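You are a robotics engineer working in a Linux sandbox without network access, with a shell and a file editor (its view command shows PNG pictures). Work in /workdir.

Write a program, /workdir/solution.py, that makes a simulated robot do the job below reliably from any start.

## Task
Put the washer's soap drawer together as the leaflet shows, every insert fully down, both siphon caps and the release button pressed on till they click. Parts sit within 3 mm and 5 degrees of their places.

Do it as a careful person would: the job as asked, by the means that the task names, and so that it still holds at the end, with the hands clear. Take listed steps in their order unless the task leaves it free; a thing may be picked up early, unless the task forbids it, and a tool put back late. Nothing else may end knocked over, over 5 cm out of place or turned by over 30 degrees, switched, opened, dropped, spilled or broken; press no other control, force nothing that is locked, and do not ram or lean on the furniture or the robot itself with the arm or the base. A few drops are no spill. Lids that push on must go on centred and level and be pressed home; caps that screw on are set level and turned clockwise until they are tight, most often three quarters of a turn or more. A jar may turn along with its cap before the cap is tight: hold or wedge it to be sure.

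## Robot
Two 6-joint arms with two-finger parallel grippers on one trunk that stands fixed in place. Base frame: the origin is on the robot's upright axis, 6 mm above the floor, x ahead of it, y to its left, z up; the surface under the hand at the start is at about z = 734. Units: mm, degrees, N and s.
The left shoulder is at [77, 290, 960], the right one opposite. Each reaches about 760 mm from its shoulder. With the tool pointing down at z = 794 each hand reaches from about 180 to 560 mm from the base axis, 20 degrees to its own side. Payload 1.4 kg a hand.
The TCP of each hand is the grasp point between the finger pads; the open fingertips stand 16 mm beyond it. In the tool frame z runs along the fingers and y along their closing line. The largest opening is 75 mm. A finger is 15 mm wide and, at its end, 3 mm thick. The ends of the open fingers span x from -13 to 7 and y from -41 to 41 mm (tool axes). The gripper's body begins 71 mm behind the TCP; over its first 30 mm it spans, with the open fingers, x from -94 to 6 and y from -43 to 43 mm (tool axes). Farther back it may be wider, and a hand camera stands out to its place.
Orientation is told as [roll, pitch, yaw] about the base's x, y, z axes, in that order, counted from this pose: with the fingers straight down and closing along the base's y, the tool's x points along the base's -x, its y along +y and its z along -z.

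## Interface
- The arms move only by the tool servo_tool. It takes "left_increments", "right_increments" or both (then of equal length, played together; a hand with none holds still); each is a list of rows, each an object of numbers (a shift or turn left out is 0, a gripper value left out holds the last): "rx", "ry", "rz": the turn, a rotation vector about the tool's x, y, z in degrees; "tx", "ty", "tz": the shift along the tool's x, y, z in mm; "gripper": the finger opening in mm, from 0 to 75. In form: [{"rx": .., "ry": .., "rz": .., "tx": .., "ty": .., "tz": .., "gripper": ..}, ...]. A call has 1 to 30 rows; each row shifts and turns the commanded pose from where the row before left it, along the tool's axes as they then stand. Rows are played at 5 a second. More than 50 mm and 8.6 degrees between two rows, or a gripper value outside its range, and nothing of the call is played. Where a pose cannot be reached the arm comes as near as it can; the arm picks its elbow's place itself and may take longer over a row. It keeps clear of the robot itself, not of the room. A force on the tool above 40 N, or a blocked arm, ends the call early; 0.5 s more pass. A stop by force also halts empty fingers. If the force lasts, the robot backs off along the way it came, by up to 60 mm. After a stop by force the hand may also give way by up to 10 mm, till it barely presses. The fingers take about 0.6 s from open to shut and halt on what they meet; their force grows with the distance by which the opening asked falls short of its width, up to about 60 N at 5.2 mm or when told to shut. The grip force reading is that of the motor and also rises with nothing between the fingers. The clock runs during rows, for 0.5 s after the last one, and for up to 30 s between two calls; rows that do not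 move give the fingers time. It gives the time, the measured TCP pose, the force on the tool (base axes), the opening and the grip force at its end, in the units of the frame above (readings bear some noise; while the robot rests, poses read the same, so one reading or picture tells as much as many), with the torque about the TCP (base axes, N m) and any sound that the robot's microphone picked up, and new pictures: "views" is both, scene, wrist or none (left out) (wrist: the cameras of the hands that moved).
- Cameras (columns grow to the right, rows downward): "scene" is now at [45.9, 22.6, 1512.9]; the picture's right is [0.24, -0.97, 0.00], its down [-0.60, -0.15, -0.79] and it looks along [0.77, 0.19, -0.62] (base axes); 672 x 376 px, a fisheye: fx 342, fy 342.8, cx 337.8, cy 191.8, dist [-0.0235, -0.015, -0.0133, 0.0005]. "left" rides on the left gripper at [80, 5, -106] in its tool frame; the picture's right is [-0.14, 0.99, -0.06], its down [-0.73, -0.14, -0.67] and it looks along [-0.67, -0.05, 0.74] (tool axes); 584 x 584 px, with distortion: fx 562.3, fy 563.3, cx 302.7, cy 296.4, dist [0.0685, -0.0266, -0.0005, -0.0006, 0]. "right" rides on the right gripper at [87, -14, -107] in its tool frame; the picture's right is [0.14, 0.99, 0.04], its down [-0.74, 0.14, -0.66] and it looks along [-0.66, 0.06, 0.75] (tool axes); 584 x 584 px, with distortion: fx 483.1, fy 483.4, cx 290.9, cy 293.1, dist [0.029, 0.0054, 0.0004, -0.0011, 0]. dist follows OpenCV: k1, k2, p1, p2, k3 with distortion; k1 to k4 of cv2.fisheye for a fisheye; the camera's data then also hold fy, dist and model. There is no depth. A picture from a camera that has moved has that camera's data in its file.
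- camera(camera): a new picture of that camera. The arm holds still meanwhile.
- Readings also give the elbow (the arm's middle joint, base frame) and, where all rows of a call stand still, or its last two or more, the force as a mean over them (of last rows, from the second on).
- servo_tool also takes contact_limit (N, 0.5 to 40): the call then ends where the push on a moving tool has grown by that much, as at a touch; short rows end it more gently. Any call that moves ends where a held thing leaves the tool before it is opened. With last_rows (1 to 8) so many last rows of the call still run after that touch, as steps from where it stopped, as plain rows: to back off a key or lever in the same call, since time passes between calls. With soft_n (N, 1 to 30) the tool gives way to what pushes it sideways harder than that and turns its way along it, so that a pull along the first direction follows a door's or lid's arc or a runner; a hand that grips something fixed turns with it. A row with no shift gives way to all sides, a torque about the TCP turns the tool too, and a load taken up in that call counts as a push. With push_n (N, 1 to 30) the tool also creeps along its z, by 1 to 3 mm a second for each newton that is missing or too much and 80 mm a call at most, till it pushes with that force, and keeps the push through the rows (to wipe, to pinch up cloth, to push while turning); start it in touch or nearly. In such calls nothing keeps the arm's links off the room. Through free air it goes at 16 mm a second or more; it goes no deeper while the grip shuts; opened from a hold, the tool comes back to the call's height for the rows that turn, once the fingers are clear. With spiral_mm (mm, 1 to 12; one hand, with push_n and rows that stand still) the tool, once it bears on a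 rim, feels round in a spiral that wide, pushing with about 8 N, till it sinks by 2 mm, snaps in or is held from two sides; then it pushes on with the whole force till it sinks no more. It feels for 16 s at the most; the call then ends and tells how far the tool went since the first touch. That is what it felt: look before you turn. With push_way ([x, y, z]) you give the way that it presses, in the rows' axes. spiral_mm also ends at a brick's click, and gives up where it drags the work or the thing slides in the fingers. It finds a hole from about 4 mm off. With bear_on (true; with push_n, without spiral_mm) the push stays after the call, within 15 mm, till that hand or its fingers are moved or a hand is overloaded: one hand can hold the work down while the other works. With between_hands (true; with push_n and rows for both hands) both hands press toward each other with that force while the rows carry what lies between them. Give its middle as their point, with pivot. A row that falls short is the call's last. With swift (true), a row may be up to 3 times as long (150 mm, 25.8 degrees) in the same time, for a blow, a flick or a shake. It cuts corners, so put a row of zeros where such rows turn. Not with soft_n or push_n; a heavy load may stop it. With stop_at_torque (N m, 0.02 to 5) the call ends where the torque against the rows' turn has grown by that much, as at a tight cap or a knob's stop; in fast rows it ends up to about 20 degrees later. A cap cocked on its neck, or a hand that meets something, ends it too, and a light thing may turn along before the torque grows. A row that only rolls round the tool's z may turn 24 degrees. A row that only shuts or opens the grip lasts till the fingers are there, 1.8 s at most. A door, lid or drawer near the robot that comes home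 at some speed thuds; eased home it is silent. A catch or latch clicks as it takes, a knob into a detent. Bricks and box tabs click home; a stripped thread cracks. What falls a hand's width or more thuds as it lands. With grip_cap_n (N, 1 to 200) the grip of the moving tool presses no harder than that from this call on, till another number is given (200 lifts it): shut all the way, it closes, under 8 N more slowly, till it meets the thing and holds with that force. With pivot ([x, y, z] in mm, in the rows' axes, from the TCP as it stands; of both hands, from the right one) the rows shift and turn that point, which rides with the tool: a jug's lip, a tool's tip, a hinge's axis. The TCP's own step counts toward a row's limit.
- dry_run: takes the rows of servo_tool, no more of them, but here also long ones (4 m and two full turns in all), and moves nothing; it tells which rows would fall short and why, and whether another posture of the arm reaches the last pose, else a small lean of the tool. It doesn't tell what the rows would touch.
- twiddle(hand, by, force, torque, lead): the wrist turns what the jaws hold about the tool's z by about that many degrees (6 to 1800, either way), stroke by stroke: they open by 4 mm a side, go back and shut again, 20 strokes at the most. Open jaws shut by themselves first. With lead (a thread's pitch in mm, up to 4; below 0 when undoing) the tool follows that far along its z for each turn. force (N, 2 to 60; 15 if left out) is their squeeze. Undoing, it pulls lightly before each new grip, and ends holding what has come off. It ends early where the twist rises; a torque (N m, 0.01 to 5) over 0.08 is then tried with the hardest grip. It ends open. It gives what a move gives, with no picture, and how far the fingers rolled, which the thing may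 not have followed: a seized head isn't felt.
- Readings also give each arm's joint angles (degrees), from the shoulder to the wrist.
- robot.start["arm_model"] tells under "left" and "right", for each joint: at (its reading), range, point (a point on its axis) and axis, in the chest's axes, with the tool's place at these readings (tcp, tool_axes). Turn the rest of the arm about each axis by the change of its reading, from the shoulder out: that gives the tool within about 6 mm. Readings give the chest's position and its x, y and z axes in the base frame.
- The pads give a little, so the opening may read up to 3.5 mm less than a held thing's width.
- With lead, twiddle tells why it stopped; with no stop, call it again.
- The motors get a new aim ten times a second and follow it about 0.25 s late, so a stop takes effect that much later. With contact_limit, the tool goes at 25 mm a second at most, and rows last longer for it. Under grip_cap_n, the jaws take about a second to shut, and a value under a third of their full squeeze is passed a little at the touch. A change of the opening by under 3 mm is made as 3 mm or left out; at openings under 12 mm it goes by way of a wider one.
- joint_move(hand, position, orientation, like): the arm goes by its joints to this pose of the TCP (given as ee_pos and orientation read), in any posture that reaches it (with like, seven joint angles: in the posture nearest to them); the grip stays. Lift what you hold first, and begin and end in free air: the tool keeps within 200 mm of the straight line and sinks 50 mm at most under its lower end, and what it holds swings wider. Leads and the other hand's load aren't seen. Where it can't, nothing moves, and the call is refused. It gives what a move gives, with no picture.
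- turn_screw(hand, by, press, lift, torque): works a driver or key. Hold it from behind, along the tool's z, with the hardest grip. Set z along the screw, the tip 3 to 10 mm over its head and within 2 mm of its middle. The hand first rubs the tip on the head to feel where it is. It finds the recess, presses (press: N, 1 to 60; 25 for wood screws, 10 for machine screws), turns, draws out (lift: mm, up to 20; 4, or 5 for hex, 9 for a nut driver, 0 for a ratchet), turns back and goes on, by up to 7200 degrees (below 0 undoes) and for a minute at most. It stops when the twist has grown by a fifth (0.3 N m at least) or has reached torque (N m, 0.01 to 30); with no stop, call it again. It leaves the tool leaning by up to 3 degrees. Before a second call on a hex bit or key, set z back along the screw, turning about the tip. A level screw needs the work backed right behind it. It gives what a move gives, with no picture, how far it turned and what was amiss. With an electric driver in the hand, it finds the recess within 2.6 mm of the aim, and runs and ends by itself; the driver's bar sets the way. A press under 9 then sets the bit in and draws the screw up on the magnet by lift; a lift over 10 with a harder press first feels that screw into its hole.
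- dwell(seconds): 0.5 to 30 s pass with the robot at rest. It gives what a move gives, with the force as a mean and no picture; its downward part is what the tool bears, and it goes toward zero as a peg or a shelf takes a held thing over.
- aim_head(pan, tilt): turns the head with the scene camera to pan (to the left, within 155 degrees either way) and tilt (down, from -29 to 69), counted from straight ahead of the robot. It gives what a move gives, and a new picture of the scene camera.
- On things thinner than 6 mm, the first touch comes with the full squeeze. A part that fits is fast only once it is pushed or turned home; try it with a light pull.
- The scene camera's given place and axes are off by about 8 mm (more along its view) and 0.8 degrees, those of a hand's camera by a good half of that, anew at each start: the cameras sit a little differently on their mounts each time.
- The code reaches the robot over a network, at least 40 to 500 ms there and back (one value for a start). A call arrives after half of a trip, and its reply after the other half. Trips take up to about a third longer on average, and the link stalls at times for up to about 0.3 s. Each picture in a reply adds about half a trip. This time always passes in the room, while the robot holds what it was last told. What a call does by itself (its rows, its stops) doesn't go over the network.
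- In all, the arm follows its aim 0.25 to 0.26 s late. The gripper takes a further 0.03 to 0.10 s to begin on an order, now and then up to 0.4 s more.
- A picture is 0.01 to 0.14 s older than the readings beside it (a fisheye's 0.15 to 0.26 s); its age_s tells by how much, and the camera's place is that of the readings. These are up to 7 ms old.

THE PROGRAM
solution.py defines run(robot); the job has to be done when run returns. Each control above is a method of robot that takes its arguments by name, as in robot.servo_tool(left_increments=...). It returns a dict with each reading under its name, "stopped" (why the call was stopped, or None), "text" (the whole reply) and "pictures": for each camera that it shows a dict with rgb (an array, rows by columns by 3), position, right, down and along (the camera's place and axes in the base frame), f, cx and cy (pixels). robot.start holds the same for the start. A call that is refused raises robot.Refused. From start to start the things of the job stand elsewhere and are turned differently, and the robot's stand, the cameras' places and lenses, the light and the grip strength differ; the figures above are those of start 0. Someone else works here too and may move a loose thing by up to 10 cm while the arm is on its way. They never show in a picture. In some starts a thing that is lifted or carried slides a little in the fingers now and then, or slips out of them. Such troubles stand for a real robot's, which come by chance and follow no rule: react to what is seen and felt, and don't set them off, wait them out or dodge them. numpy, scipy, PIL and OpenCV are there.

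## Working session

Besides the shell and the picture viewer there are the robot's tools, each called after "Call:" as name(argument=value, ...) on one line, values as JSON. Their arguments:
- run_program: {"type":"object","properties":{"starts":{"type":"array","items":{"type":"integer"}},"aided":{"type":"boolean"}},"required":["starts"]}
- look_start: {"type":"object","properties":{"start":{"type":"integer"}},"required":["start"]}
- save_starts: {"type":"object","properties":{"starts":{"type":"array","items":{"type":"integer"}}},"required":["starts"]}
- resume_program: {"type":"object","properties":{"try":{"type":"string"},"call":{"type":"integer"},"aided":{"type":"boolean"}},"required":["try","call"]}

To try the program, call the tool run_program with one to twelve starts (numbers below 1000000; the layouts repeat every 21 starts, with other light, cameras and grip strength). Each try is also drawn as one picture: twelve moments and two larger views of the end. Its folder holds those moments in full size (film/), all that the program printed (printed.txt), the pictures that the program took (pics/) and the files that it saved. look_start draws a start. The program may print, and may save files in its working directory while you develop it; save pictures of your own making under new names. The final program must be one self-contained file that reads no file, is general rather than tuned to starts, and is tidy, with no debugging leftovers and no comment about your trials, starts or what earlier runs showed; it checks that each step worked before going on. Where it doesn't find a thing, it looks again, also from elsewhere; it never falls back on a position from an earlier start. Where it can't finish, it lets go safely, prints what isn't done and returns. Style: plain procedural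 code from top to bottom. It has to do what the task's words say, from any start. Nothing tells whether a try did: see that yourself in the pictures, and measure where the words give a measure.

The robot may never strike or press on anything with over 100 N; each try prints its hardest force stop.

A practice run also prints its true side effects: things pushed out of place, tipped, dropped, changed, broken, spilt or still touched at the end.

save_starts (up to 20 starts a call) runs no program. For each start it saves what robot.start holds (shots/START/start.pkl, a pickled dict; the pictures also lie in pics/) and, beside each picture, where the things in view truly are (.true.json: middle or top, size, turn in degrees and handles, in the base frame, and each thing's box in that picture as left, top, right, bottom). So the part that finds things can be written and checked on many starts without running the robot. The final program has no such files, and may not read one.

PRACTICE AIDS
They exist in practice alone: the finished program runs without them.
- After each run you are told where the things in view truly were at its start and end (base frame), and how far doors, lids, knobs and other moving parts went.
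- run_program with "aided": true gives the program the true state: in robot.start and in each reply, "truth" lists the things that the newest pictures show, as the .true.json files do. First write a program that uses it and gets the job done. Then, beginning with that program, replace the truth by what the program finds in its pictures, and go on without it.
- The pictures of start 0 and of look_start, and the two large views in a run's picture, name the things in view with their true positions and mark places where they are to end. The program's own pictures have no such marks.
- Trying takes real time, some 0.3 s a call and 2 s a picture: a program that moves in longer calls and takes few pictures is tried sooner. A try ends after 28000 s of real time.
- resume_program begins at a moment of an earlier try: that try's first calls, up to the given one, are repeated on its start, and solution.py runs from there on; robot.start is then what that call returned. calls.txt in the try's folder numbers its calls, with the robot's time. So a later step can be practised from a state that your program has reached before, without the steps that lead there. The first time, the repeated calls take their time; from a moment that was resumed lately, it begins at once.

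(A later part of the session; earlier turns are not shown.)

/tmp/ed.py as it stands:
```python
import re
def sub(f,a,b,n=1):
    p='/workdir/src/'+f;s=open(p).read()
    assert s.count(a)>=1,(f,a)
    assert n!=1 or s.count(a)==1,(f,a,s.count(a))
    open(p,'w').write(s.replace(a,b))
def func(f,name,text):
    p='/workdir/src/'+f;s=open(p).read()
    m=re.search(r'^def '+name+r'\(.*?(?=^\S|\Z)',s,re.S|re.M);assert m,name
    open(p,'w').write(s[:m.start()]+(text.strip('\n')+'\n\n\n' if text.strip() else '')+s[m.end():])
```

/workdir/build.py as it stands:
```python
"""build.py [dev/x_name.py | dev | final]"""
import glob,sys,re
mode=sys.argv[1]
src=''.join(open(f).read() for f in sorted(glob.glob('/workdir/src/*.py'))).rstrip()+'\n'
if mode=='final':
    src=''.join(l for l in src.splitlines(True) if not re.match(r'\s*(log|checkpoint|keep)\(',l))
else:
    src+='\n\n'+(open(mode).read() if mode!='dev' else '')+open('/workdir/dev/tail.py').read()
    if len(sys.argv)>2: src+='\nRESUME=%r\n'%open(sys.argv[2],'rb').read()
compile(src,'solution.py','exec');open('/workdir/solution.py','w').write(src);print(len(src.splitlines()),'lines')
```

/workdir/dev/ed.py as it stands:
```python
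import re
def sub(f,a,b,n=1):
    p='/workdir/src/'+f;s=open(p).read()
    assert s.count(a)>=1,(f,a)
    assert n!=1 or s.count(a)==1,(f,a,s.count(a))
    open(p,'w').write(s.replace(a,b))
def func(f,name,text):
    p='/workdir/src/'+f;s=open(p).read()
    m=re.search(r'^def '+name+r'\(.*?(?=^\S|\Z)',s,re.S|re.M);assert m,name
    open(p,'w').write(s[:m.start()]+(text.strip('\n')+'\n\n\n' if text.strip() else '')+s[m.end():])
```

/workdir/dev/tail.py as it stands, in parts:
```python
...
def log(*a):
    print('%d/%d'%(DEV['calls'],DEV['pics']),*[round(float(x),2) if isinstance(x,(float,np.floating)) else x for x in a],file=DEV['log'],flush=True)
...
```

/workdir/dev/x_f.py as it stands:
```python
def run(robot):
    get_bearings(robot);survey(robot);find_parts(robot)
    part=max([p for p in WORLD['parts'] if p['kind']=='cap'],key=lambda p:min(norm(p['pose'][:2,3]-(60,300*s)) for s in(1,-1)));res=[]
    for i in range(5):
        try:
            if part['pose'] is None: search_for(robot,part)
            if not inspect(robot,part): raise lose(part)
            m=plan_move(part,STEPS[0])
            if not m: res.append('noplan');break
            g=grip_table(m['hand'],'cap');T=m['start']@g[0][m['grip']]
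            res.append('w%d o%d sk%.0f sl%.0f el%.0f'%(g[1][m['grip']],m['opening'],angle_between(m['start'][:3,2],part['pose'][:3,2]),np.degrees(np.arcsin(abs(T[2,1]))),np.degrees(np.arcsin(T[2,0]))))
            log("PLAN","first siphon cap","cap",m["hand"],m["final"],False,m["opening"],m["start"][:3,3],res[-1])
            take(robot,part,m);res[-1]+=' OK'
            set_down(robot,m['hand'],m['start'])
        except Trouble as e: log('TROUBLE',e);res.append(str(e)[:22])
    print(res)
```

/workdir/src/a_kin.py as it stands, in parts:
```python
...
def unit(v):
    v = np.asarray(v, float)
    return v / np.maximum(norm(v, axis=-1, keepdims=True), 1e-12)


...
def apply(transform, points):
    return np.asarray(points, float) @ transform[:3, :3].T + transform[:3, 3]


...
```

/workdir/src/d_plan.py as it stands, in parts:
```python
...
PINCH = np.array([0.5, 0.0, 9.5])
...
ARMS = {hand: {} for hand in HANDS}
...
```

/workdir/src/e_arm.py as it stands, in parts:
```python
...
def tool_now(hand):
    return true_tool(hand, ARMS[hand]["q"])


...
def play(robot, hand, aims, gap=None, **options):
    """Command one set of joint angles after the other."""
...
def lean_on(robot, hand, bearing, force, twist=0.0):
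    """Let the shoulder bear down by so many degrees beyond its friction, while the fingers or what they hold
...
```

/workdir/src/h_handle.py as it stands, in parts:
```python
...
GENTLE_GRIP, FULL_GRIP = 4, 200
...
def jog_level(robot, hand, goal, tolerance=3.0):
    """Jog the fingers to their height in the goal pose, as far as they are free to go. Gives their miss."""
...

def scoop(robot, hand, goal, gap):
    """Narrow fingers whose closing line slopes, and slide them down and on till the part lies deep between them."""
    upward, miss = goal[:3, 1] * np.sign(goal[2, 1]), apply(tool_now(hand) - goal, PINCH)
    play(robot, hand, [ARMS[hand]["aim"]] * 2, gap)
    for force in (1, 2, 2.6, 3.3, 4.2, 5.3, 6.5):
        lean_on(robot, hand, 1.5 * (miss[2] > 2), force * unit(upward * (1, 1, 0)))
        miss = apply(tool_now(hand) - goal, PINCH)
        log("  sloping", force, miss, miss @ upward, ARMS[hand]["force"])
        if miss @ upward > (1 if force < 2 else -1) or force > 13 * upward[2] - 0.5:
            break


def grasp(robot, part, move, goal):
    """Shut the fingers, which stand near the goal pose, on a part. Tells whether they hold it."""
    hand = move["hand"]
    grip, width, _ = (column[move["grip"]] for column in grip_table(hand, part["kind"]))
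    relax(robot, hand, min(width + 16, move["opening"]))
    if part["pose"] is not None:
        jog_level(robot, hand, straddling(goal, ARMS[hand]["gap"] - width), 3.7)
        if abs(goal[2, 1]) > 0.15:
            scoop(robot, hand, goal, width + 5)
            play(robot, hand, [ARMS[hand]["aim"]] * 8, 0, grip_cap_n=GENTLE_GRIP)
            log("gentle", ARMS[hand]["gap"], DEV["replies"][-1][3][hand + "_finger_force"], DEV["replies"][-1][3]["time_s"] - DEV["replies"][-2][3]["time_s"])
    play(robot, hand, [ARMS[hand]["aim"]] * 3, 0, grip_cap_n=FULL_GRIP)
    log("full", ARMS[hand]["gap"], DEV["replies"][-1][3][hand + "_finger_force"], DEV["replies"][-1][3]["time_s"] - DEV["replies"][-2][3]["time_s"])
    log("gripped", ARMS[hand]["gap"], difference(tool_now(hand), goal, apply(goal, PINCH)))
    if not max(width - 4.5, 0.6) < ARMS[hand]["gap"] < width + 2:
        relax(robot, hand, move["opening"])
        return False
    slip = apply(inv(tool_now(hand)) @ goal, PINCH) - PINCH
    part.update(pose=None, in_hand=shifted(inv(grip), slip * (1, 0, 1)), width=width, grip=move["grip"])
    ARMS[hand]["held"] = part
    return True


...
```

Call:
run_program(starts=[9470,6026,6047,6068,6031,6035], aided=true)

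```text
start 9470: the program ran to its end; ended at 386 s after 170 calls; force stops 0; side effects: none; picture: runs/052_start9470/film.png
truly, at the start (base frame, mm): grey divider middle [468.0, 116.0, 792.0], turned 101.0 degrees; green liquid gate middle [560.0, 136.0, 792.0], turned 92.0 degrees; yellow strainer middle [382.0, -417.0, 785.0], turned 126.0 degrees; blue grille middle [549.0, -414.0, 772.0], turned 105.0 degrees; front panel middle [563.0, 199.0, 794.0], turned -81.0 degrees; blue siphon cap middle [691.0, 96.0, 757.0], turned -148.0 degrees; blue siphon cap middle [615.0, -258.0, 769.0], turned 131.0 degrees; orange release button middle [395.0, -220.0, 756.0], turned 180.0 degrees; soap drawer middle [488.0, -98.0, 785.0], turned -88.0 degrees; drawer work board middle [527.0, -85.0, 762.0], turned -88.0 degrees
truly, at the end (base frame, mm): green liquid gate middle [560.0, 136.0, 792.0], turned 92.0 degrees; yellow strainer middle [382.0, -417.0, 785.0], turned 126.0 degrees; blue grille middle [549.0, -414.0, 772.0], turned 105.0 degrees; front panel middle [553.0, 193.0, 794.0], turned -83.0 degrees; blue siphon cap middle [703.0, 61.0, 757.0], turned 12.0 degrees; blue siphon cap middle [617.0, -256.0, 769.0], turned 42.0 degrees; orange release button middle [395.0, -220.0, 756.0], turned 180.0 degrees; soap drawer leaflet middle [825.0, -126.0, 881.0], turned -86.0 degrees; drawer work board middle [527.0, -85.0, 762.0], turned -88.0 degrees; soap drawer middle [488.0, -98.0, 785.0], turned -88.0 degrees
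['w16 o42 sk28 sl30 el-38 OK', 'the left arm was stopp', 'w28 o54 sk14 sl0 el-45 OK', 'w16 o24 sk28 sl35 el-8', 'the fingers missed the', 'w16 o42 sk28 sl30 el-42', 'the fingers missed the', 'w16 o42 sk14 sl30 el-42 OK']
calls 170 pics 29 sim 386 real 378 wait 223 mem 242

start 6026: the program ran to its end; ended at 400 s after 176 calls; force stops 0; side effects: none; picture: runs/052_start6026/film.png
truly, at the start (base frame, mm): grey divider middle [468.0, 116.0, 776.0], turned 101.0 degrees; green liquid gate middle [560.0, 136.0, 776.0], turned 92.0 degrees; yellow strainer middle [382.0, -417.0, 770.0], turned 126.0 degrees; blue grille middle [549.0, -414.0, 757.0], turned 105.0 degrees; front panel middle [563.0, 199.0, 778.0], turned -81.0 degrees; blue siphon cap middle [691.0, 96.0, 741.0], turned -148.0 degrees; blue siphon cap middle [615.0, -258.0, 753.0], turned 131.0 degrees; orange release button middle [395.0, -220.0, 740.0], turned 180.0 degrees; soap drawer middle [488.0, -98.0, 769.0], turned -88.0 degrees; drawer work board middle [527.0, -85.0, 746.0], turned -88.0 degrees
truly, at the end (base frame, mm): green liquid gate middle [560.0, 136.0, 776.0], turned 92.0 degrees; yellow strainer middle [382.0, -417.0, 770.0], turned 126.0 degrees; blue grille middle [549.0, -414.0, 757.0], turned 105.0 degrees; front panel middle [563.0, 199.0, 778.0], turned -81.0 degrees; blue siphon cap middle [698.0, 87.0, 741.0], turned -179.0 degrees; orange release button middle [395.0, -220.0, 740.0], turned 180.0 degrees; soap drawer leaflet middle [822.0, -126.0, 866.0], turned -86.0 degrees; drawer work board middle [527.0, -85.0, 746.0], turned -88.0 degrees; soap drawer middle [488.0, -98.0, 769.0], turned -88.0 degrees
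['w16 o42 sk28 sl30 el-38 OK', 'w16 o42 sk0 sl30 el-42 OK', 'w16 o42 sk0 sl30 el-42 OK', 'w16 o42 sk0 sl30 el-42 OK', 'w16 o42 sk0 sl30 el-38 OK']
calls 176 pics 28 sim 400 real 415 wait 246 mem 244

start 6047: the program ran to its end; ended at 356 s after 177 calls; force stops 0; side effects: none; picture: runs/052_start6047/film.png
truly, at the start (base frame, mm): grey divider middle [468.0, 116.0, 784.0], turned 101.0 degrees; green liquid gate middle [560.0, 136.0, 784.0], turned 92.0 degrees; yellow strainer middle [382.0, -417.0, 777.0], turned 126.0 degrees; blue grille middle [549.0, -414.0, 764.0], turned 105.0 degrees; front panel middle [563.0, 199.0, 786.0], turned -81.0 degrees; blue siphon cap middle [691.0, 96.0, 748.0], turned -148.0 degrees; blue siphon cap middle [615.0, -258.0, 761.0], turned 131.0 degrees; orange release button middle [395.0, -220.0, 748.0], turned 180.0 degrees; soap drawer middle [488.0, -98.0, 777.0], turned -88.0 degrees; drawer work board middle [527.0, -85.0, 754.0], turned -88.0 degrees
truly, at the end (base frame, mm): green liquid gate middle [560.0, 136.0, 784.0], turned 92.0 degrees; yellow strainer middle [382.0, -417.0, 777.0], turned 126.0 degrees; blue grille middle [549.0, -414.0, 764.0], turned 105.0 degrees; front panel middle [563.0, 199.0, 786.0], turned -81.0 degrees; blue siphon cap middle [706.0, 83.0, 748.0], turned 6.0 degrees; orange release button middle [395.0, -220.0, 748.0], turned 180.0 degrees; soap drawer leaflet middle [824.0, -126.0, 873.0], turned -86.0 degrees; drawer work board middle [527.0, -85.0, 754.0], turned -88.0 degrees; soap drawer middle [488.0, -98.0, 777.0], turned -88.0 degrees
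['w16 o42 sk28 sl30 el-38 OK', 'w16 o42 sk0 sl30 el4 OK', 'w16 o42 sk0 sl30 el-42 OK', 'w16 o42 sk0 sl30 el-42', 'the fingers missed the', 'w16 o42 sk14 sl30 el-42 OK']
calls 177 pics 27 sim 356 real 393 wait 225 mem 244

start 6068: the program ran to its end; ended at 430 s after 182 calls; force stops 0; side effects: none; picture: runs/052_start6068/film.png
truly, at the start (base frame, mm): grey divider middle [468.0, 116.0, 791.0], turned 101.0 degrees; green liquid gate middle [560.0, 136.0, 791.0], turned 92.0 degrees; yellow strainer middle [382.0, -417.0, 785.0], turned 126.0 degrees; blue grille middle [549.0, -414.0, 772.0], turned 105.0 degrees; front panel middle [563.0, 199.0, 793.0], turned -81.0 degrees; blue siphon cap middle [691.0, 96.0, 756.0], turned -148.0 degrees; orange release button middle [395.0, -220.0, 755.0], turned 180.0 degrees; soap drawer middle [488.0, -98.0, 784.0], turned -88.0 degrees; drawer work board middle [527.0, -85.0, 761.0], turned -88.0 degrees
truly, at the end (base frame, mm): green liquid gate middle [560.0, 136.0, 791.0], turned 92.0 degrees; yellow strainer middle [382.0, -417.0, 785.0], turned 126.0 degrees; blue grille middle [549.0, -414.0, 772.0], turned 105.0 degrees; front panel middle [563.0, 199.0, 793.0], turned -81.0 degrees; blue siphon cap middle [705.0, 83.0, 756.0], turned -10.0 degrees; blue siphon cap middle [615.0, -258.0, 768.0], turned 131.0 degrees; orange release button middle [395.0, -220.0, 755.0], turned 180.0 degrees; soap drawer leaflet middle [825.0, -127.0, 881.0], turned -86.0 degrees; drawer work board middle [527.0, -85.0, 761.0], turned -88.0 degrees; soap drawer middle [488.0, -98.0, 784.0], turned -88.0 degrees
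['w16 o42 sk28 sl30 el-38 OK', 'w16 o42 sk0 sl30 el-38 OK', 'w16 o42 sk0 sl30 el-42 OK', 'w16 o42 sk0 sl30 el-42 OK', 'w16 o42 sk14 sl35 el-39 OK']
calls 182 pics 28 sim 430 real 423 wait 266 mem 245

start 6031: the program ran to its end; ended at 345 s after 146 calls; force stops 0; side effects: none; picture: runs/052_start6031/film.png
truly, at the start (base frame, mm): grey divider middle [482.0, 218.0, 783.0], turned 96.0 degrees; green liquid gate middle [572.0, 171.0, 783.0], turned 78.0 degrees; yellow strainer middle [409.0, -362.0, 783.0], turned 179.0 degrees; blue grille middle [500.0, -276.0, 763.0], turned 2.0 degrees; front panel middle [494.0, 264.0, 785.0], turned 101.0 degrees; blue siphon cap middle [661.0, 224.0, 760.0], turned 101.0 degrees; blue siphon cap middle [646.0, -205.0, 754.0], turned 8.0 degrees; orange release button middle [359.0, -307.0, 749.0], turned 92.0 degrees; soap drawer middle [484.0, -35.0, 776.0], turned -96.0 degrees; drawer work board middle [525.0, -28.0, 753.0], turned -96.0 degrees
truly, at the end (base frame, mm): grey divider middle [482.0, 218.0, 783.0], turned 96.0 degrees; green liquid gate middle [572.0, 171.0, 783.0], turned 78.0 degrees; yellow strainer middle [409.0, -362.0, 783.0], turned 179.0 degrees; blue grille middle [500.0, -276.0, 763.0], turned 2.0 degrees; front panel middle [494.0, 264.0, 785.0], turned 101.0 degrees; blue siphon cap middle [751.0, 186.0, 747.0], turned 170.0 degrees; orange release button middle [359.0, -307.0, 749.0], turned 92.0 degrees; drawer work board middle [525.0, -28.0, 753.0], turned -96.0 degrees; soap drawer middle [484.0, -35.0, 776.0], turned -96.0 degrees; soap drawer leaflet middle [776.0, -135.0, 872.0], turned -98.0 degrees
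['w16 o42 sk0 sl25 el-5 OK', 'w16 o42 sk0 sl25 el-5 OK', 'w16 o42 sk0 sl25 el-14', 'the fingers missed the', 'w16 o42 sk0 sl40 el-0', 'the fingers missed the', 'noplan']
calls 146 pics 28 sim 344 real 380 wait 223 mem 244

start 6035: the program ran to its end; ended at 443 s after 190 calls; force stops 0; side effects: none; picture: runs/052_start6035/film.png
truly, at the start (base frame, mm): green liquid gate middle [620.0, 56.0, 790.0], turned 75.0 degrees; yellow strainer middle [416.0, -393.0, 790.0], turned 28.0 degrees; blue grille middle [603.0, -509.0, 771.0], turned -6.0 degrees; front panel middle [594.0, 153.0, 792.0], turned 61.0 degrees; blue siphon cap middle [725.0, -189.0, 755.0], turned 24.0 degrees; blue siphon cap middle [527.0, -531.0, 767.0], turned -179.0 degrees; orange release button middle [415.0, -452.0, 766.0], turned 21.0 degrees; soap drawer middle [515.0, -190.0, 783.0], turned -96.0 degrees; drawer work board middle [556.0, -183.0, 760.0], turned -96.0 degrees
truly, at the end (base frame, mm): grey divider middle [500.0, 60.0, 790.0], turned -84.0 degrees; green liquid gate middle [620.0, 56.0, 790.0], turned 75.0 degrees; blue grille middle [603.0, -509.0, 771.0], turned -6.0 degrees; front panel middle [594.0, 153.0, 792.0], turned 61.0 degrees; blue siphon cap middle [710.0, -184.0, 755.0], turned -156.0 degrees; blue siphon cap middle [527.0, -531.0, 767.0], turned -179.0 degrees; soap drawer leaflet middle [832.0, -242.0, 880.0], turned -99.0 degrees; drawer work board middle [556.0, -183.0, 760.0], turned -96.0 degrees; soap drawer middle [515.0, -190.0, 783.0], turned -96.0 degrees
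['w16 o42 sk0 sl30 el-22 OK', 'w16 o42 sk0 sl30 el-22 OK', 'w16 o42 sk0 sl30 el-22 OK', 'w16 o42 sk0 sl30 el-22 OK', 'w16 o42 sk0 sl30 el-17 OK']
calls 190 pics 28 sim 443 real 421 wait 264 mem 244
```

```bash
cd /workdir && for r in runs/052*; do echo $r; grep -E "gentle|full" $r/log.txt | awk '{printf "%s %s/%s/%s  ", $2,$3,$4,$5} END {print ""}'; done; grep -B14 -A1 "TROUBLE" runs/052_start6031/log.txt | cut -c1-150
```

```text
runs/052_start6026
gentle 14.4/5.8/2.8  full 13.7/54.7/1.4  gentle 15.5/4.4/2.6  full 14.1/49.7/1.4  gentle 15.5/4.7/2.8  full 14.4/50.6/1.4  gentle 15.2/6.8/2.8  full 14.4/50.6/1.4  gentle 14.4/6.8/3.0  full 13.7/55.5/1.4  
runs/052_start6031
gentle 15.7/4.4/2.6  full 14.8/56.6/1.4  gentle 15.4/7.0/2.7  full 14.6/51.3/1.9  gentle 0.0/19.6/3.4  full 0.0/18.9/1.3  gentle 0.0/10.7/3.6  full 0.0/10.6/1.4  
runs/052_start6035
gentle 15.4/7.2/3.0  full 14.3/48.5/1.6  gentle 15.0/4.9/3.0  full 14.0/47.1/1.6  gentle 14.7/4.2/3.0  full 13.6/52.9/1.5  gentle 15.0/8.3/3.0  full 14.3/48.7/1.6  gentle 15.4/6.4/2.9  full 14.3/49.4/1.6  
runs/052_start6047
gentle 14.5/6.8/2.6  full 13.9/54.7/1.2  gentle 15.2/5.8/2.5  full 14.5/55.1/1.2  gentle 14.5/5.8/2.6  full 13.9/55.0/1.2  gentle 0.0/0.2/3.1  full 0.0/0.5/1.2  gentle 14.5/6.9/2.6  full 13.5/55.0/1.2  
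runs/052_start6068
gentle 14.5/6.4/3.0  full 13.7/55.6/1.5  gentle 14.5/6.3/2.9  full 13.7/55.6/1.6  gentle 14.5/6.7/2.9  full 13.7/55.3/1.7  gentle 15.3/4.5/2.7  full 14.5/50.6/1.6  gentle 15.3/2.6/2.7  full 13.7/55.1/1.5  
runs/052_start9470
gentle 14.5/3.1/2.8  full 13.9/53.7/1.3  full 29.4/54.7/1.5  gentle 0.0/4.4/3.5  full 0.0/5.5/1.5  gentle 0.0/0.0/3.3  full 0.0/0.0/1.4  gentle 14.5/3.0/2.8  full 13.5/54.8/1.3  
92/20   registered 0.64 206 [-0.3  0.1  0.1 -0.  -0.1 -0.1]
92/20 inspect cap 0.71 [ 3.6 -1.8  1.   0.  -0.  -3.5]
92/20   plan cost 16.68
92/20 PLAN first siphon cap cap left False False 42.0 [669.8 182.2 761.2] w16 o42 sk0 sl25 el-14
93/20   before sync [-7.7 70.3 40.9 46.5 13.1 83.1]
94/20   after sync [-7.7 70.3 41.  46.1 13.1 83.2]
95/21   registered 0.5 59 [-0.4  0.1  0.  -0.1 -0.   0.1]
95/21 take cap 0.65 123 [ 0.5  3.9  0.5 -0.   0.   0.6]
99/21   descend [-3.4 -1.6  5.4] 1.49
109/21   sloping 1 [-4.6 -2.4  7.1] -0.48 [-10.6   1.2   4.8]
110/21   sloping 2 [ 2.5 -3.4  7.6] 6.23 [-3.5  0.6  1. ]
111/21 gentle 0.0 19.6 3.4
112/21 full 0.0 18.9 1.3
112/21 gripped 0.0 [ 4.5 -4.6  5.2  1.7 -2.3 -0.6]
114/21 TROUBLE the fingers missed the cap
116/22   registered 0.64 203 [-0.   1.3 -0.2 -0.1  0.   0.1]
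--
120/24    end -1 0.41 0.93
120/24   plan cost 30.29
120/24 PLAN first siphon cap cap left False False 42.0 [732.  155.6 748.8] w16 o42 sk0 sl40 el-0
121/24   before sync [-13.2  78.5  37.   27.3   0.9 -90.6]
122/24   after sync [-13.2  78.6  36.7  27.4   0.9 -90.6]
123/25   registered 0.26 22 [ 0. -0. -0.  0.  0. -0.]
123/25 take cap 0.46 99 [-0.1 -6.6  1.  -0.   0.  -0.4]
127/25   descend [2.7 0.7 7.8] 2.32
131/25   descend [-0.1  1.5  7.3] 2.32
135/25   sloping 1 [-7.5  4.1 10.5] 0.62 [-0.2  0.1  1.5]
136/25   sloping 2 [-3.8  2.4 10.9] 3.91 [-2.   1.1  1.7]
137/25 gentle 0.0 10.7 3.6
138/25 full 0.0 10.6 1.4
138/25 gripped 0.0 [ 0.1  1.7 13.4 -0.2 -3.3  0.5]
140/25 TROUBLE the fingers missed the cap
142/26   registered 0.71 130 [-1.7  0.5  1.8 -0.  -0.1  0.1]
```

```bash
cd /workdir && grep -B11 -A0 "TROUBLE" runs/052_start9470/log.txt | cut -c1-190;  grep -B11 -A0 "TROUBLE" runs/052_start6047/log.txt | cut -c1-150
```

```text
33/14   after sync [-12.6  73.5  44.7  21.9 -35.2 -73. ]
34/15   registered 0.54 69 [-0.8 -0.2  0.8 -0.1 -0.2  0.4]
34/15 take cap 0.61 98 [-0.  -0.7  1.3  0.1  0.1  0.1]
39/15   descend [ 0.1 -2.1  5.9] 2.71
47/15   sloping 1 [-3.9  0.8  7.7] 0.48 [-1.6 -0.1  2.1]
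48/15   sloping 2 [-2.2  2.8  6.5] 1.55 [-8.7  1.9  4.2]
49/15 gentle 14.5 3.1 2.8
50/15 full 13.9 53.7 1.3
50/15 gripped 13.9 [ 3.5  3.   9.5  0.1 -2.3  0.9]
52/15 lift [ 7.3 -2.  -2.5]
54/15 !! stopped in row 12 (left hand): the held thing left the tool; the commanded pose is now the measured one []
54/15 TROUBLE the left arm was stopped: stopped in row 12 (left hand): the held thing left the tool; the commanded pose is now the measured one
--
91/22 PLAN first siphon cap cap left False False 24.0 [663.1  62.  753.5] w16 o24 sk28 sl35 el-8
92/22   before sync [-15.   74.6  35.6  33.8  -7.3  65.1]
93/22   after sync [-15.   74.7  35.4  33.9  -7.3  65.1]
94/23   registered 0.77 42 [ 0.1  0.   0.1 -0.1 -0.   0.1]
94/23 take cap 0.66 122 [-0.3  1.3 -0.   0.1 -0.  -4.9]
100/23   descend [ 0.2 -1.2  6.1] 4.97
105/23   sloping 1 [-5.6  3.2  7.4] -0.62 [-3.3  1.1  3. ]
106/23   sloping 2 [-0.9  0.3  9.8] 5.11 [-0.8  0.5  2.2]
107/23 gentle 0.0 4.4 3.5
108/23 full 0.0 5.5 1.5
108/23 gripped 0.0 [ 1.4 -3.  11.9 -2.2 -2.3 -0.8]
110/23 TROUBLE the fingers missed the cap
--
114/25 PLAN first siphon cap cap left False False 42.0 [702.   48.7 753.9] w16 o42 sk28 sl30 el-42
115/25   before sync [-13.4  78.   37.7  21.5 -39.1 -70.2]
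116/25   after sync [-13.4  78.   37.6  20.8 -39.1 -70.3]
117/26   registered 0.29 95 [ 1.2  0.6  0.4 -0.3  0.2 -0.2]
117/26 take cap 0.56 94 [-1.8 -1.   2.5  0.  -0.   3.7]
121/26   descend [1.7 1.4 6.1] 2.11
130/26   sloping 1 [-5.2  0.9  7.6] -0.53 [ 1.  -0.2  2.2]
131/26   sloping 2 [-0.3  3.4  8.9] 4.61 [-2.1 -0.2  1.6]
132/26 gentle 0.0 0.0 3.3
133/26 full 0.0 0.0 1.4
133/26 gripped 0.0 [ 4.7  1.1 14.9 -1.4 -3.1  0.4]
135/26 TROUBLE the fingers missed the cap
124/23 PLAN first siphon cap cap left False False 42.0 [699.4  70.7 746.3] w16 o42 sk0 sl30 el-42
125/23   before sync [-11.6  76.9  40.6  21.8 -41.4 -74. ]
126/23   after sync [-11.6  76.9  40.6  21.8 -41.4 -74. ]
127/24   registered 0.68 103 [-0.9  0.1  0.7  0.1 -0.1  0.2]
127/24 take cap 0.62 97 [ 1.1  0.2 -0.5  0.1  0.   2.1]
130/24   descend [ 1.9 -0.2  5.6] 3.98
138/24   sloping 1 [-6.5  0.5  7.2] -2.0 [ 0.  -0.3  1.4]
139/24   sloping 2 [0.1 2.2 9.3] 4.92 [-0.2 -0.1  1.7]
140/24 gentle 0.0 0.2 3.1
141/24 full 0.0 0.5 1.2
141/24 gripped 0.0 [ 4.7  0.9 14.3 -1.1 -3.1  0.5]
143/24 TROUBLE the fingers missed the cap
```

```bash
cd /workdir && for r in runs/052_start60{26,35,68}; do grep -E "descend|sloping|gripped" $r/log.txt | sed -E 's/^[0-9\/]+ +//' | awk '/gripped/{print last " | " $0} {last=$0}' | cut -c1-140; done
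cat > /tmp/e3.py <<'EOF'
exec(open('/workdir/dev/ed.py').read())
sub('h_handle.py','''or force > 13 * upward[2] - 0.5:
            break
''','''or force > 13 * upward[2] - 0.5:
            break
    miss = jog_level(robot, hand, goal, 2)
    log("  sloping jog", miss, miss @ upward, ARMS[hand]["force"])
    lean_on(robot, hand, 1.5 * (miss[2] > 2), np.zeros(3))
    log("  sloping lean", apply(tool_now(hand) - goal, PINCH), ARMS[hand]["force"])
''')
EOF
python /tmp/e3.py && sed -i 's/range(5)/range(9)/' dev/x_f.py && python build.py dev/x_f.py
```

```text
sloping 2 [-3.3  1.9  7. ] 0.72 [-8.1  2.2  4.4] | gripped 13.7 [-0.2  2.2  7.  -0.5 -1.2  0.2]
sloping 2 [-3.9  2.5  6.8] 0.21 [-8.7  0.7  3.7] | gripped 14.1 [ 0.4  3.4  7.4 -0.1 -1.7  0.4]
sloping 2 [0.1 1.1 6.8] 3.52 [-8.5  0.4  4. ] | gripped 14.4 [ 1.9  1.8  6.2 -0.7 -0.8  0.5]
sloping 2 [-4.8  0.5  6.5] -0.91 [-7.9  1.6  4.4] | gripped 14.4 [-1.1  1.1  6.6 -0.3 -1.5  0.3]
sloping 2 [-2.9  2.   7. ] 1.08 [-5.8  1.9  5. ] | gripped 13.7 [-0.2  2.3  6.4 -0.7 -1.2  0.2]
sloping 2.6 [-2.7 -0.3  7.2] 1.62 [-6.8 -1.9  2.7] | gripped 14.3 [-0.1  1.   7.6  0.6 -1.3  0.1]
sloping 2 [-4.7 -0.1  6.7] -0.28 [-9.2 -2.   3.5] | gripped 14.0 [-1.6  0.8  6.  -0.3 -1.4  0.1]
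sloping 2 [-4.1  2.8  7. ] 1.18 [-3.4 -1.   3.5] | gripped 13.6 [-2.1  3.4  6.2  0.6 -0.9  0.4]
sloping 2 [-5.1  1.4  6.5] -0.46 [-6.8 -3.1  3.2] | gripped 14.3 [-3.6  1.8  5.4  1.8 -0.7  0.2]
sloping 2 [-2.5 -0.4  6.3] 1.07 [-6.2 -1.5  4.5] | gripped 14.3 [-0.8 -0.3  5.4 -0.9 -1.   0.2]
sloping 2 [-1.8  1.3  7. ] 2.03 [-6.4  1.3  3.1] | gripped 13.7 [ 2.   2.   7.9  0.1 -2.2  0.3]
sloping 2 [0.6 1.6 7.7] 4.53 [-4.8  1.3  3.3] | gripped 13.7 [ 1.5  1.9  5.9  0.3 -1.4  0.3]
sloping 2 [-0.7  2.3  6.3] 2.84 [-9.5  1.9  3.9] | gripped 13.7 [ 1.1  2.4  5.6 -0.1 -1.   0.3]
sloping 2 [1.5 1.5 6.6] 4.72 [-8.7  2.4  3.2] | gripped 14.5 [ 2.8  1.6  5.3 -0.7 -1.1 -0.1]
sloping 1 [-2.9 -2.7  7.6] 2.23 [-3.9  0.7  3.6] | gripped 13.7 [-0.4 -3.3  7.7  1.3 -2.4 -0.5]
2364 lines
```

Call:
run_program(starts=[9470,6047,6031,6052,6089], aided=true)

```text
start 9470: the program ran to its end; ended at 684 s after 362 calls; force stops 0; side effects: none; picture: runs/053_start9470/film.png
truly, at the start (base frame, mm): grey divider middle [468.0, 116.0, 792.0], turned 101.0 degrees; green liquid gate middle [560.0, 136.0, 792.0], turned 92.0 degrees; yellow strainer middle [382.0, -417.0, 785.0], turned 126.0 degrees; blue grille middle [549.0, -414.0, 772.0], turned 105.0 degrees; front panel middle [563.0, 199.0, 794.0], turned -81.0 degrees; blue siphon cap middle [691.0, 96.0, 757.0], turned -148.0 degrees; blue siphon cap middle [615.0, -258.0, 769.0], turned 131.0 degrees; orange release button middle [395.0, -220.0, 756.0], turned 180.0 degrees; soap drawer middle [488.0, -98.0, 785.0], turned -88.0 degrees; drawer work board middle [527.0, -85.0, 762.0], turned -88.0 degrees
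truly, at the end (base frame, mm): green liquid gate middle [560.0, 136.0, 792.0], turned 92.0 degrees; yellow strainer middle [382.0, -417.0, 785.0], turned 126.0 degrees; blue grille middle [549.0, -414.0, 772.0], turned 105.0 degrees; front panel middle [563.0, 199.0, 794.0], turned -81.0 degrees; blue siphon cap middle [696.0, 68.0, 757.0], turned 4.0 degrees; orange release button middle [395.0, -220.0, 756.0], turned 180.0 degrees; drawer work board middle [527.0, -85.0, 762.0], turned -88.0 degrees; soap drawer leaflet middle [824.0, -126.0, 881.0], turned -86.0 degrees; soap drawer middle [488.0, -98.0, 785.0], turned -88.0 degrees
['w16 o42 sk28 sl30 el-38 OK', 'w16 o42 sk0 sl25 el-44 OK', 'w16 o42 sk0 sl25 el-44 OK', 'w16 o42 sk0 sl30 el-42 OK', 'w16 o42 sk0 sl30 el-42 OK', 'w16 o42 sk0 sl30 el-42 OK', 'w16 o42 sk14 sl25 el-44 OK', 'w16 o42 sk0 sl25 el-44 OK', 'w16 o42 sk0 sl30 el-42 OK']
calls 362 pics 40 sim 684 real 590 wait 427 mem 244

start 6047: the program ran to its end; ended at 617 s after 356 calls; force stops 0; side effects: none; picture: runs/053_start6047/film.png
truly, at the start (base frame, mm): grey divider middle [468.0, 116.0, 784.0], turned 101.0 degrees; green liquid gate middle [560.0, 136.0, 784.0], turned 92.0 degrees; yellow strainer middle [382.0, -417.0, 777.0], turned 126.0 degrees; blue grille middle [549.0, -414.0, 764.0], turned 105.0 degrees; front panel middle [563.0, 199.0, 786.0], turned -81.0 degrees; blue siphon cap middle [691.0, 96.0, 748.0], turned -148.0 degrees; blue siphon cap middle [615.0, -258.0, 761.0], turned 131.0 degrees; orange release button middle [395.0, -220.0, 748.0], turned 180.0 degrees; soap drawer middle [488.0, -98.0, 777.0], turned -88.0 degrees; drawer work board middle [527.0, -85.0, 754.0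], turned -88.0 degrees
truly, at the end (base frame, mm): green liquid gate middle [560.0, 136.0, 784.0], turned 92.0 degrees; yellow strainer middle [382.0, -417.0, 777.0], turned 126.0 degrees; blue grille middle [549.0, -414.0, 764.0], turned 105.0 degrees; front panel middle [563.0, 199.0, 786.0], turned -81.0 degrees; blue siphon cap middle [716.0, 73.0, 749.0], turned 4.0 degrees; blue siphon cap middle [615.0, -258.0, 761.0], turned 131.0 degrees; orange release button middle [395.0, -220.0, 748.0], turned 180.0 degrees; soap drawer leaflet middle [829.0, -129.0, 873.0], turned -87.0 degrees; drawer work board middle [527.0, -85.0, 754.0], turned -88.0 degrees; soap drawer middle [488.0, -98.0, 777.0], turned -88.0 degrees
['w16 o42 sk28 sl30 el-38 OK', 'w16 o42 sk0 sl30 el-42 OK', 'w16 o42 sk0 sl30 el-42 OK', 'w16 o42 sk0 sl30 el-42 OK', 'w16 o42 sk0 sl30 el-42 OK', 'w16 o42 sk14 sl25 el-44 OK', 'w16 o42 sk0 sl25 el-44 OK', 'w16 o42 sk0 sl30 el-42 OK', 'w16 o34 sk14 sl30 el-42 OK']
calls 356 pics 40 sim 618 real 558 wait 392 mem 242

start 6031: the program ran to its end; ended at 620 s after 305 calls; force stops 0; side effects: none; picture: runs/053_start6031/film.png
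truly, at the start (base frame, mm): grey divider middle [482.0, 218.0, 783.0], turned 96.0 degrees; green liquid gate middle [572.0, 171.0, 783.0], turned 78.0 degrees; yellow strainer middle [409.0, -362.0, 783.0], turned 179.0 degrees; blue grille middle [500.0, -276.0, 763.0], turned 2.0 degrees; front panel middle [494.0, 264.0, 785.0], turned 101.0 degrees; blue siphon cap middle [661.0, 224.0, 760.0], turned 101.0 degrees; blue siphon cap middle [646.0, -205.0, 754.0], turned 8.0 degrees; orange release button middle [359.0, -307.0, 749.0], turned 92.0 degrees; soap drawer middle [484.0, -35.0, 776.0], turned -96.0 degrees; drawer work board middle [525.0, -28.0, 753.0], turned -96.0 degrees
truly, at the end (base frame, mm): grey divider middle [482.0, 217.0, 783.0], turned 96.0 degrees; green liquid gate middle [572.0, 171.0, 783.0], turned 78.0 degrees; yellow strainer middle [409.0, -362.0, 783.0], turned 179.0 degrees; blue grille middle [500.0, -276.0, 763.0], turned 2.0 degrees; front panel middle [495.0, 265.0, 785.0], turned 105.0 degrees; blue siphon cap middle [716.0, 223.0, 747.0], turned 176.0 degrees; orange release button middle [359.0, -307.0, 749.0], turned 92.0 degrees; drawer work board middle [525.0, -28.0, 753.0], turned -96.0 degrees; soap drawer middle [484.0, -35.0, 776.0], turned -96.0 degrees; soap drawer leaflet middle [776.0, -135.0, 872.0], turned -98.0 degrees
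['w16 o42 sk0 sl25 el0 OK', 'w16 o42 sk0 sl25 el-9 OK', 'w16 o42 sk0 sl25 el-9 OK', 'w28 o54 sk0 sl0 el-40 OK', 'w28 o54 sk0 sl0 el-40 OK', 'w28 o54 sk14 sl0 el-40 OK', 'w28 o54 sk0 sl0 el-40 OK', 'w28 o54 sk0 sl0 el-40 OK', 'w16 o34 sk0 sl35 el-8 OK']
calls 305 pics 42 sim 620 real 613 wait 451 mem 244

start 6052: the program ran to its end; ended at 595 s after 329 calls; force stops 0; side effects: none; picture: runs/053_start6052/film.png
truly, at the start (base frame, mm): grey divider middle [482.0, 218.0, 776.0], turned 96.0 degrees; green liquid gate middle [572.0, 171.0, 776.0], turned 78.0 degrees; yellow strainer middle [409.0, -362.0, 776.0], turned 179.0 degrees; blue grille middle [500.0, -276.0, 756.0], turned 2.0 degrees; front panel middle [494.0, 264.0, 778.0], turned 101.0 degrees; blue siphon cap middle [661.0, 224.0, 753.0], turned 101.0 degrees; blue siphon cap middle [646.0, -205.0, 747.0], turned 8.0 degrees; orange release button middle [359.0, -307.0, 743.0], turned 92.0 degrees; soap drawer middle [484.0, -35.0, 769.0], turned -96.0 degrees; drawer work board middle [525.0, -28.0, 746.0], turned -96.0 degrees
truly, at the end (base frame, mm): grey divider middle [482.0, 217.0, 776.0], turned 96.0 degrees; green liquid gate middle [572.0, 171.0, 776.0], turned 78.0 degrees; yellow strainer middle [409.0, -362.0, 776.0], turned 179.0 degrees; blue grille middle [500.0, -276.0, 756.0], turned 2.0 degrees; front panel middle [494.0, 264.0, 778.0], turned 101.0 degrees; blue siphon cap middle [762.0, 200.0, 741.0], turned -164.0 degrees; blue siphon cap middle [646.0, -205.0, 747.0], turned 8.0 degrees; orange release button middle [359.0, -307.0, 743.0], turned 92.0 degrees; drawer work board middle [525.0, -28.0, 746.0], turned -96.0 degrees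; soap drawer leaflet middle [776.0, -135.0, 866.0], turned -98.0 degrees; soap drawer middle [484.0, -35.0, 769.0], turned -96.0 degrees
['w16 o42 sk0 sl25 el-0 OK', 'w16 o42 sk0 sl25 el-5 OK', 'w16 o34 sk28 sl25 el-31', 'the fingers missed the', 'w16 o34 sk0 sl20 el-42 OK', 'w16 o42 sk0 sl25 el-40 OK', 'w16 o42 sk0 sl30 el-38 OK', 'w16 o42 sk0 sl30 el-42 OK', 'w16 o42 sk0 sl35 el-39 OK', 'w16 o42 sk14 sl35 el-39 OK']
calls 329 pics 42 sim 594 real 556 wait 395 mem 244

start 6089: the program ran to its end; ended at 614 s after 342 calls; force stops 0; side effects: none; picture: runs/053_start6089/film.png
truly, at the start (base frame, mm): grey divider middle [468.0, 116.0, 782.0], turned 101.0 degrees; green liquid gate middle [560.0, 136.0, 782.0], turned 92.0 degrees; yellow strainer middle [382.0, -417.0, 775.0], turned 126.0 degrees; blue grille middle [549.0, -414.0, 762.0], turned 105.0 degrees; front panel middle [563.0, 199.0, 784.0], turned -81.0 degrees; blue siphon cap middle [691.0, 96.0, 746.0], turned -148.0 degrees; blue siphon cap middle [615.0, -258.0, 759.0], turned 131.0 degrees; orange release button middle [395.0, -220.0, 746.0], turned 180.0 degrees; soap drawer middle [488.0, -98.0, 775.0], turned -88.0 degrees; drawer work board middle [527.0, -85.0, 752.0], turned -88.0 degrees
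truly, at the end (base frame, mm): green liquid gate middle [560.0, 136.0, 782.0], turned 92.0 degrees; yellow strainer middle [382.0, -417.0, 775.0], turned 126.0 degrees; blue grille middle [549.0, -414.0, 762.0], turned 105.0 degrees; front panel middle [563.0, 199.0, 784.0], turned -81.0 degrees; blue siphon cap middle [727.0, 88.0, 748.0], turned -170.0 degrees; blue siphon cap middle [615.0, -258.0, 759.0], turned 131.0 degrees; orange release button middle [395.0, -220.0, 746.0], turned 180.0 degrees; soap drawer leaflet middle [823.0, -128.0, 871.0], turned -86.0 degrees; drawer work board middle [527.0, -85.0, 752.0], turned -88.0 degrees; soap drawer middle [488.0, -98.0, 775.0], turned -88.0 degrees
['w16 o42 sk28 sl30 el-38 OK', 'w16 o42 sk0 sl35 el-4 OK', 'w16 o42 sk0 sl30 el-42 OK', 'w16 o42 sk0 sl35 el-35 OK', 'w16 o42 sk14 sl30 el-42 OK', 'w16 o42 sk0 sl35 el-39 OK', 'w16 o42 sk14 sl25 el-44 OK', 'w16 o42 sk0 sl30 el-42 OK', 'w16 o42 sk0 sl35 el-39 OK']
calls 342 pics 40 sim 614 real 561 wait 400 mem 242
```

```bash
cd /workdir && grep -B13 -A8 "TROUBLE" runs/053_start6052/log.txt | cut -c1-150; cat runs/053*/log.txt | grep -E "sloping|gripped|gentle" | sed -E 's/^[0-9\/]+ +//;s/\[ */[/' | awk '/sloping jog/{j=$5} /sloping lean/{l=$5} /gentle/{g=$2} /gripped/{if(g!="") printf "%s>%s>%s(%s) ", j,l,$5,g; g=""}' | tr -d ']'
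```

```text
110/22 PLAN first siphon cap cap left False False 34.0 [704.6 182.5 742.8] w16 o34 sk28 sl25 el-31
111/22   before sync [-9.5 76.9 35.8 32.9 20.  60.7]
112/22   after sync [-9.5 76.9 35.3 32.9 20.  60.8]
113/23   registered 0.71 44 [ 0.7  0.1  1.   0.   0.  -0. ]
113/23 take cap 0.48 117 [ 1.4  5.3  1.4 -0.   0.  -1.1]
118/23   descend [ 0.1 -2.7  8.8] 2.81
122/23   descend [-1.  -0.7  7.8] 2.81
129/23   sloping 1 [-1.6  0.7 11.4] 3.3 [-11.5   2.8   6.2]
130/23   sloping jog [-1.6  0.7 11.4] 3.3 [-8.9  1.2  4.1]
131/23   sloping lean [-2.   1.9 11.5] [-6.2  0.2  4.9]
132/23 gentle 0.0 38.3 3.2
133/23 full 0.0 38.4 1.2
133/23 gripped 0.0 [-1.3  3.1  7.3  2.1  1.   0.4]
135/23 TROUBLE the fingers missed the cap
137/24   registered 0.8 109 [ 0.5 -0.4  0.9  0.  -0.1 -0. ]
137/24    spot cap [715.  185.  735.3] [0] 0.66 0.66
137/24 inspect cap 0.66 [12.   0.3  1.1  0.1  0.  41.9]
139/25   registered 0.74 203 [ 0.2  2.   0.2 -0.3 -0.   0.1]
139/25 inspect cap 0.67 [-0.5  0.   0.1  0.   0.   0.8]
139/25    end -1 0.69 0.99
139/25   plan cost 14.4
139/25 PLAN first siphon cap cap left False False 34.0 [727.4 172.4 743.9] w16 o34 sk0 sl20 el-42
6.8>6.2>5.(15.7) 7.>6.4>5.3(15.4) 7.>6.6>5.3(15.4) 7.6>7.>6.4(15.4) 6.9>6.3>4.9(14.5) 5.9>5.7>4.6(14.5) 6.8>6.3>5.1(15.5) 6.3>6.1>5.4(15.5) 6.2>5.7>4.5(15.8) 7.2>7.2>5.8(15.5) 6.1>6.>4.9(15.2) 7.3>6.7>5.6(14.9) 7.3>7.>5.7(14.5) 5.4>4.9>4.3(15.6) 6.7>6.3>5.2(15.8) 11.4>11.5>7.3(0.0) 4.4>3.8>3.3(15.8) 4.3>4.1>3.8(15.8) 8.>8.1>7.2(15.2) 6.2>5.9>5.5(15.4) 6.>4.1>2.9(15.4) 5.5>4.9>4.4(15.2) 6.8>6.3>6.1(14.4) 5.9>5.2>4.1(15.5) 6.2>5.9>4.8(14.8) 6.8>6.2>4.9(14.4) 6.>5.6>4.5(14.8) 7.2>7.>5.5(14.4) 6.1>5.6>4.6(14.4) 6.2>5.9>4.7(14.4) 7.2>6.7>5.9(14.8) 5.8>5.2>5.4(14.5) 6.4>6.2>5.1(15.5) 6.1>5.8>5.(15.2) 6.9>6.3>6.3(15.2) 6.8>6.8>7.5(14.5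) 7.5>7.4>6.4(15.2) 6.7>6.8>5.3(14.5) 6.2>6.>5.4(14.9) 7.1>6.5>5.8(15.5) 
```

```bash
cd /workdir && cat > /tmp/e4.py <<'EOF'
exec(open('/workdir/dev/ed.py').read())
func('h_handle.py','scoop','''
def scoop(robot, hand, goal, gap):
    """Narrow fingers whose closing line slopes, and slide them down and on till the part lies deep between them.
    Then shut them with the lower one on the ground, and gently, so that the part does not shoot away."""
    upward, miss = goal[:3, 1] * np.sign(goal[2, 1]), apply(tool_now(hand) - goal, PINCH)
    play(robot, hand, [ARMS[hand]["aim"]] * 2, gap)
    for force in (1, 2, 2.6, 3.3, 4.2, 5.3, 6.5):
        lean_on(robot, hand, 1.5 * (miss[2] > 2), force * unit(upward * (1, 1, 0)))
        miss = apply(tool_now(hand) - goal, PINCH)
        log("  sloping", force, miss, miss @ upward, ARMS[hand]["force"])
        if miss @ upward > (1 if force < 2 else -1) or force > 13 * upward[2] - 0.5:
            break
    miss = jog_level(robot, hand, goal, 2)
    lean_on(robot, hand, 1.5 * (miss[2] > 2), np.zeros(3))
    play(robot, hand, [ARMS[hand]["aim"]] * 8, 0, grip_cap_n=GENTLE_GRIP)
''')
s=open('/workdir/src/h_handle.py').read()
s=s.replace('''            play(robot, hand, [ARMS[hand]["aim"]] * 8, 0, grip_cap_n=GENTLE_GRIP)\n''','')
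s=''.join(l for l in s.splitlines(True) if 'DEV[' not in l)
open('/workdir/src/h_handle.py','w').write(s)
EOF
python /tmp/e4.py; sed -n 1,12p src/h_handle.py; grep -n "GRIP)" src/*.py; timeout 300 python dev/bumps.py runs/038* runs/04[03]* runs/051* 2>&1 | cut -c1-150 | head -40
```

```text
# ---------------------------------------------------------------------------
# Taking parts and setting them down
# ---------------------------------------------------------------------------
GENTLE_GRIP, FULL_GRIP = 4, 200


def lose(part):
    """Note that a part's pose is no longer known."""
    for hand, arm in ARMS.items():
        if arm["held"] is part:
            part["pose"], arm["held"] = tool_now(hand) @ part["in_hand"], None
    part["last"] = np.r_[part["pose"][:2, 3], WORLD["board"][2, 3]]
src/h_handle.py:76:    play(robot, hand, [ARMS[hand]["aim"]] * 8, 0, grip_cap_n=GENTLE_GRIP)
src/h_handle.py:88:    play(robot, hand, [ARMS[hand]["aim"]] * 3, 0, grip_cap_n=FULL_GRIP)
038 4015 divider calls 233 234 [482 219 785] [ 2  0 20  0] ['lift [-0.2 '] divider left
038 4015 divider calls 234 235 [484 219 805] [ 1 -1 30  0] [] divider left
038 4015 divider calls 236 237 [485 218 834] [  26 -246   17  -13] [] divider left
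038 4015 divider calls 240 241 [511 -28 851] [ 3 -1 -8  1] ['lined up [ '] divider left
038 4015 divider calls 244 245 [514 -28 843] [ 3 -1  3  0] [] divider left
038 4015 divider calls 245 246 [517 -29 846] [ 2 -2  4  0] [] divider left
038 4015 divider calls 247 248 [518 -30 851] [-2  1 -8  0] ['land 1.1 [ '] divider left
038 4015 divider calls 248 249 [516 -29 843] [-1  1 -5  0] ['land 1.1 [ '] divider left
038 4015 divider calls 249 250 [515 -28 838] [-1  1 -6  0] ['land 1.1 [ '] divider left
038 4015 divider calls 250 251 [514 -27 832] [-1  0 -4  0] ['land 1.1 [-'] divider left
038 4015 divider calls 251 252 [513 -27 828] [ 0  0 -3  0] ['land 1.1 [-'] divider left
038 4015 divider calls 252 253 [513 -27 825] [ 1  0 -8  0] ['push 0.0 [-'] divider left
038 4015 divider calls 253 254 [514 -27 817] [ 1  0 -6  0] ['push 0.0 [ '] divider left
038 4015 divider calls 254 255 [515 -27 811] [ 0  0 -6  0] ['push 0.0 [ '] divider left
038 4015 divider calls 255 256 [515 -27 805] [ 0  0 -6  0] ['push 0.0 [ '] divider left
038 4015 divider calls 256 257 [515 -27 799] [ 0  0 -5  0] ['push 0.0 [ '] divider left
038 4015 divider calls 258 259 [515 -27 794] [-1  0 -4  0] ['push 4.0 [-'] divider left
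038 4015 divider calls 263 264 [515 -27 792] [ 0  0 -3  0] [] divider left
038 4015 grille calls 277 278 [ 500 -277  766] [ 0  0 17  0] ['lift [ 0.6 '] grille right
038 4015 grille calls 278 279 [ 500 -277  783] [ 1  0 29  0] [] grille right
038 4015 grille calls 280 281 [ 501 -277  812] [  8 192  16  81] [] grille right
038 4015 grille calls 284 285 [509 -85 828] [ 4  3 -7  1] ['lined up [-'] grille right
038 4015 grille calls 288 289 [513 -81 821] [-2 -1 -8  0] ['land 1.1 [-'] grille right
038 4015 grille calls 294 295 [511 -82 813] [-3 -2 -7  0] ['feel 3.7 [ '] grille right
038 4015 gate calls 317 318 [572 171 785] [-1  0 14  0] ['lift [ 1.4 '] gate left
038 4015 gate calls 318 319 [571 171 799] [ 0  0 24  0] [] gate left
038 4015 gate calls 319 320 [571 171 823] [-116 -170   24    5] [] gate left
038 4015 gate calls 323 324 [455   0 847] [ 5  0 -5  1] [] gate left
038 4015 gate calls 329 330 [461   2 842] [ -2   1 -10   0] ['land 1.1 [ '] gate left
038 4015 gate calls 330 331 [459   3 832] [-2  1 -5  0] ['land 1.1 [-'] gate left
038 4015 gate calls 331 332 [457   4 827] [ 2 -1 -9  0] ['push 0.0 [ '] gate left
038 4015 gate calls 332 333 [459   3 818] [  0   0 -10   0] ['push 0.0 [ '] gate left
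038 4015 gate calls 333 334 [459   3 808] [ 0  0 -8  0] ['push 0.0 [ '] gate left
038 4015 gate calls 334 335 [459   3 800] [ 0  0 -8  0] ['push 0.0 [ '] gate left
038 4015 gate calls 336 337 [459   3 792] [-1  1 -3  0] ['push 4.0 [-'] gate left
038 4015 strainer calls 353 354 [ 409 -362  786] [ 1 -1 19  0] ['lift [ 0.5 '] strainer right
038 4015 strainer calls 354 355 [ 410 -363  805] [ 3  0 31  0] [] strainer right
038 4015 strainer calls 356 357 [ 412 -363  836] [ 35 258  13  85] [] strainer right
038 4015 strainer calls 360 361 [ 447 -105  849] [ 2  1 -7  1] ['lined up [ '] strainer right
038 4015 strainer calls 364 365 [ 450 -105  842] [-2 -1 -8  0] ['land 1.1 [-'] strainer right
```

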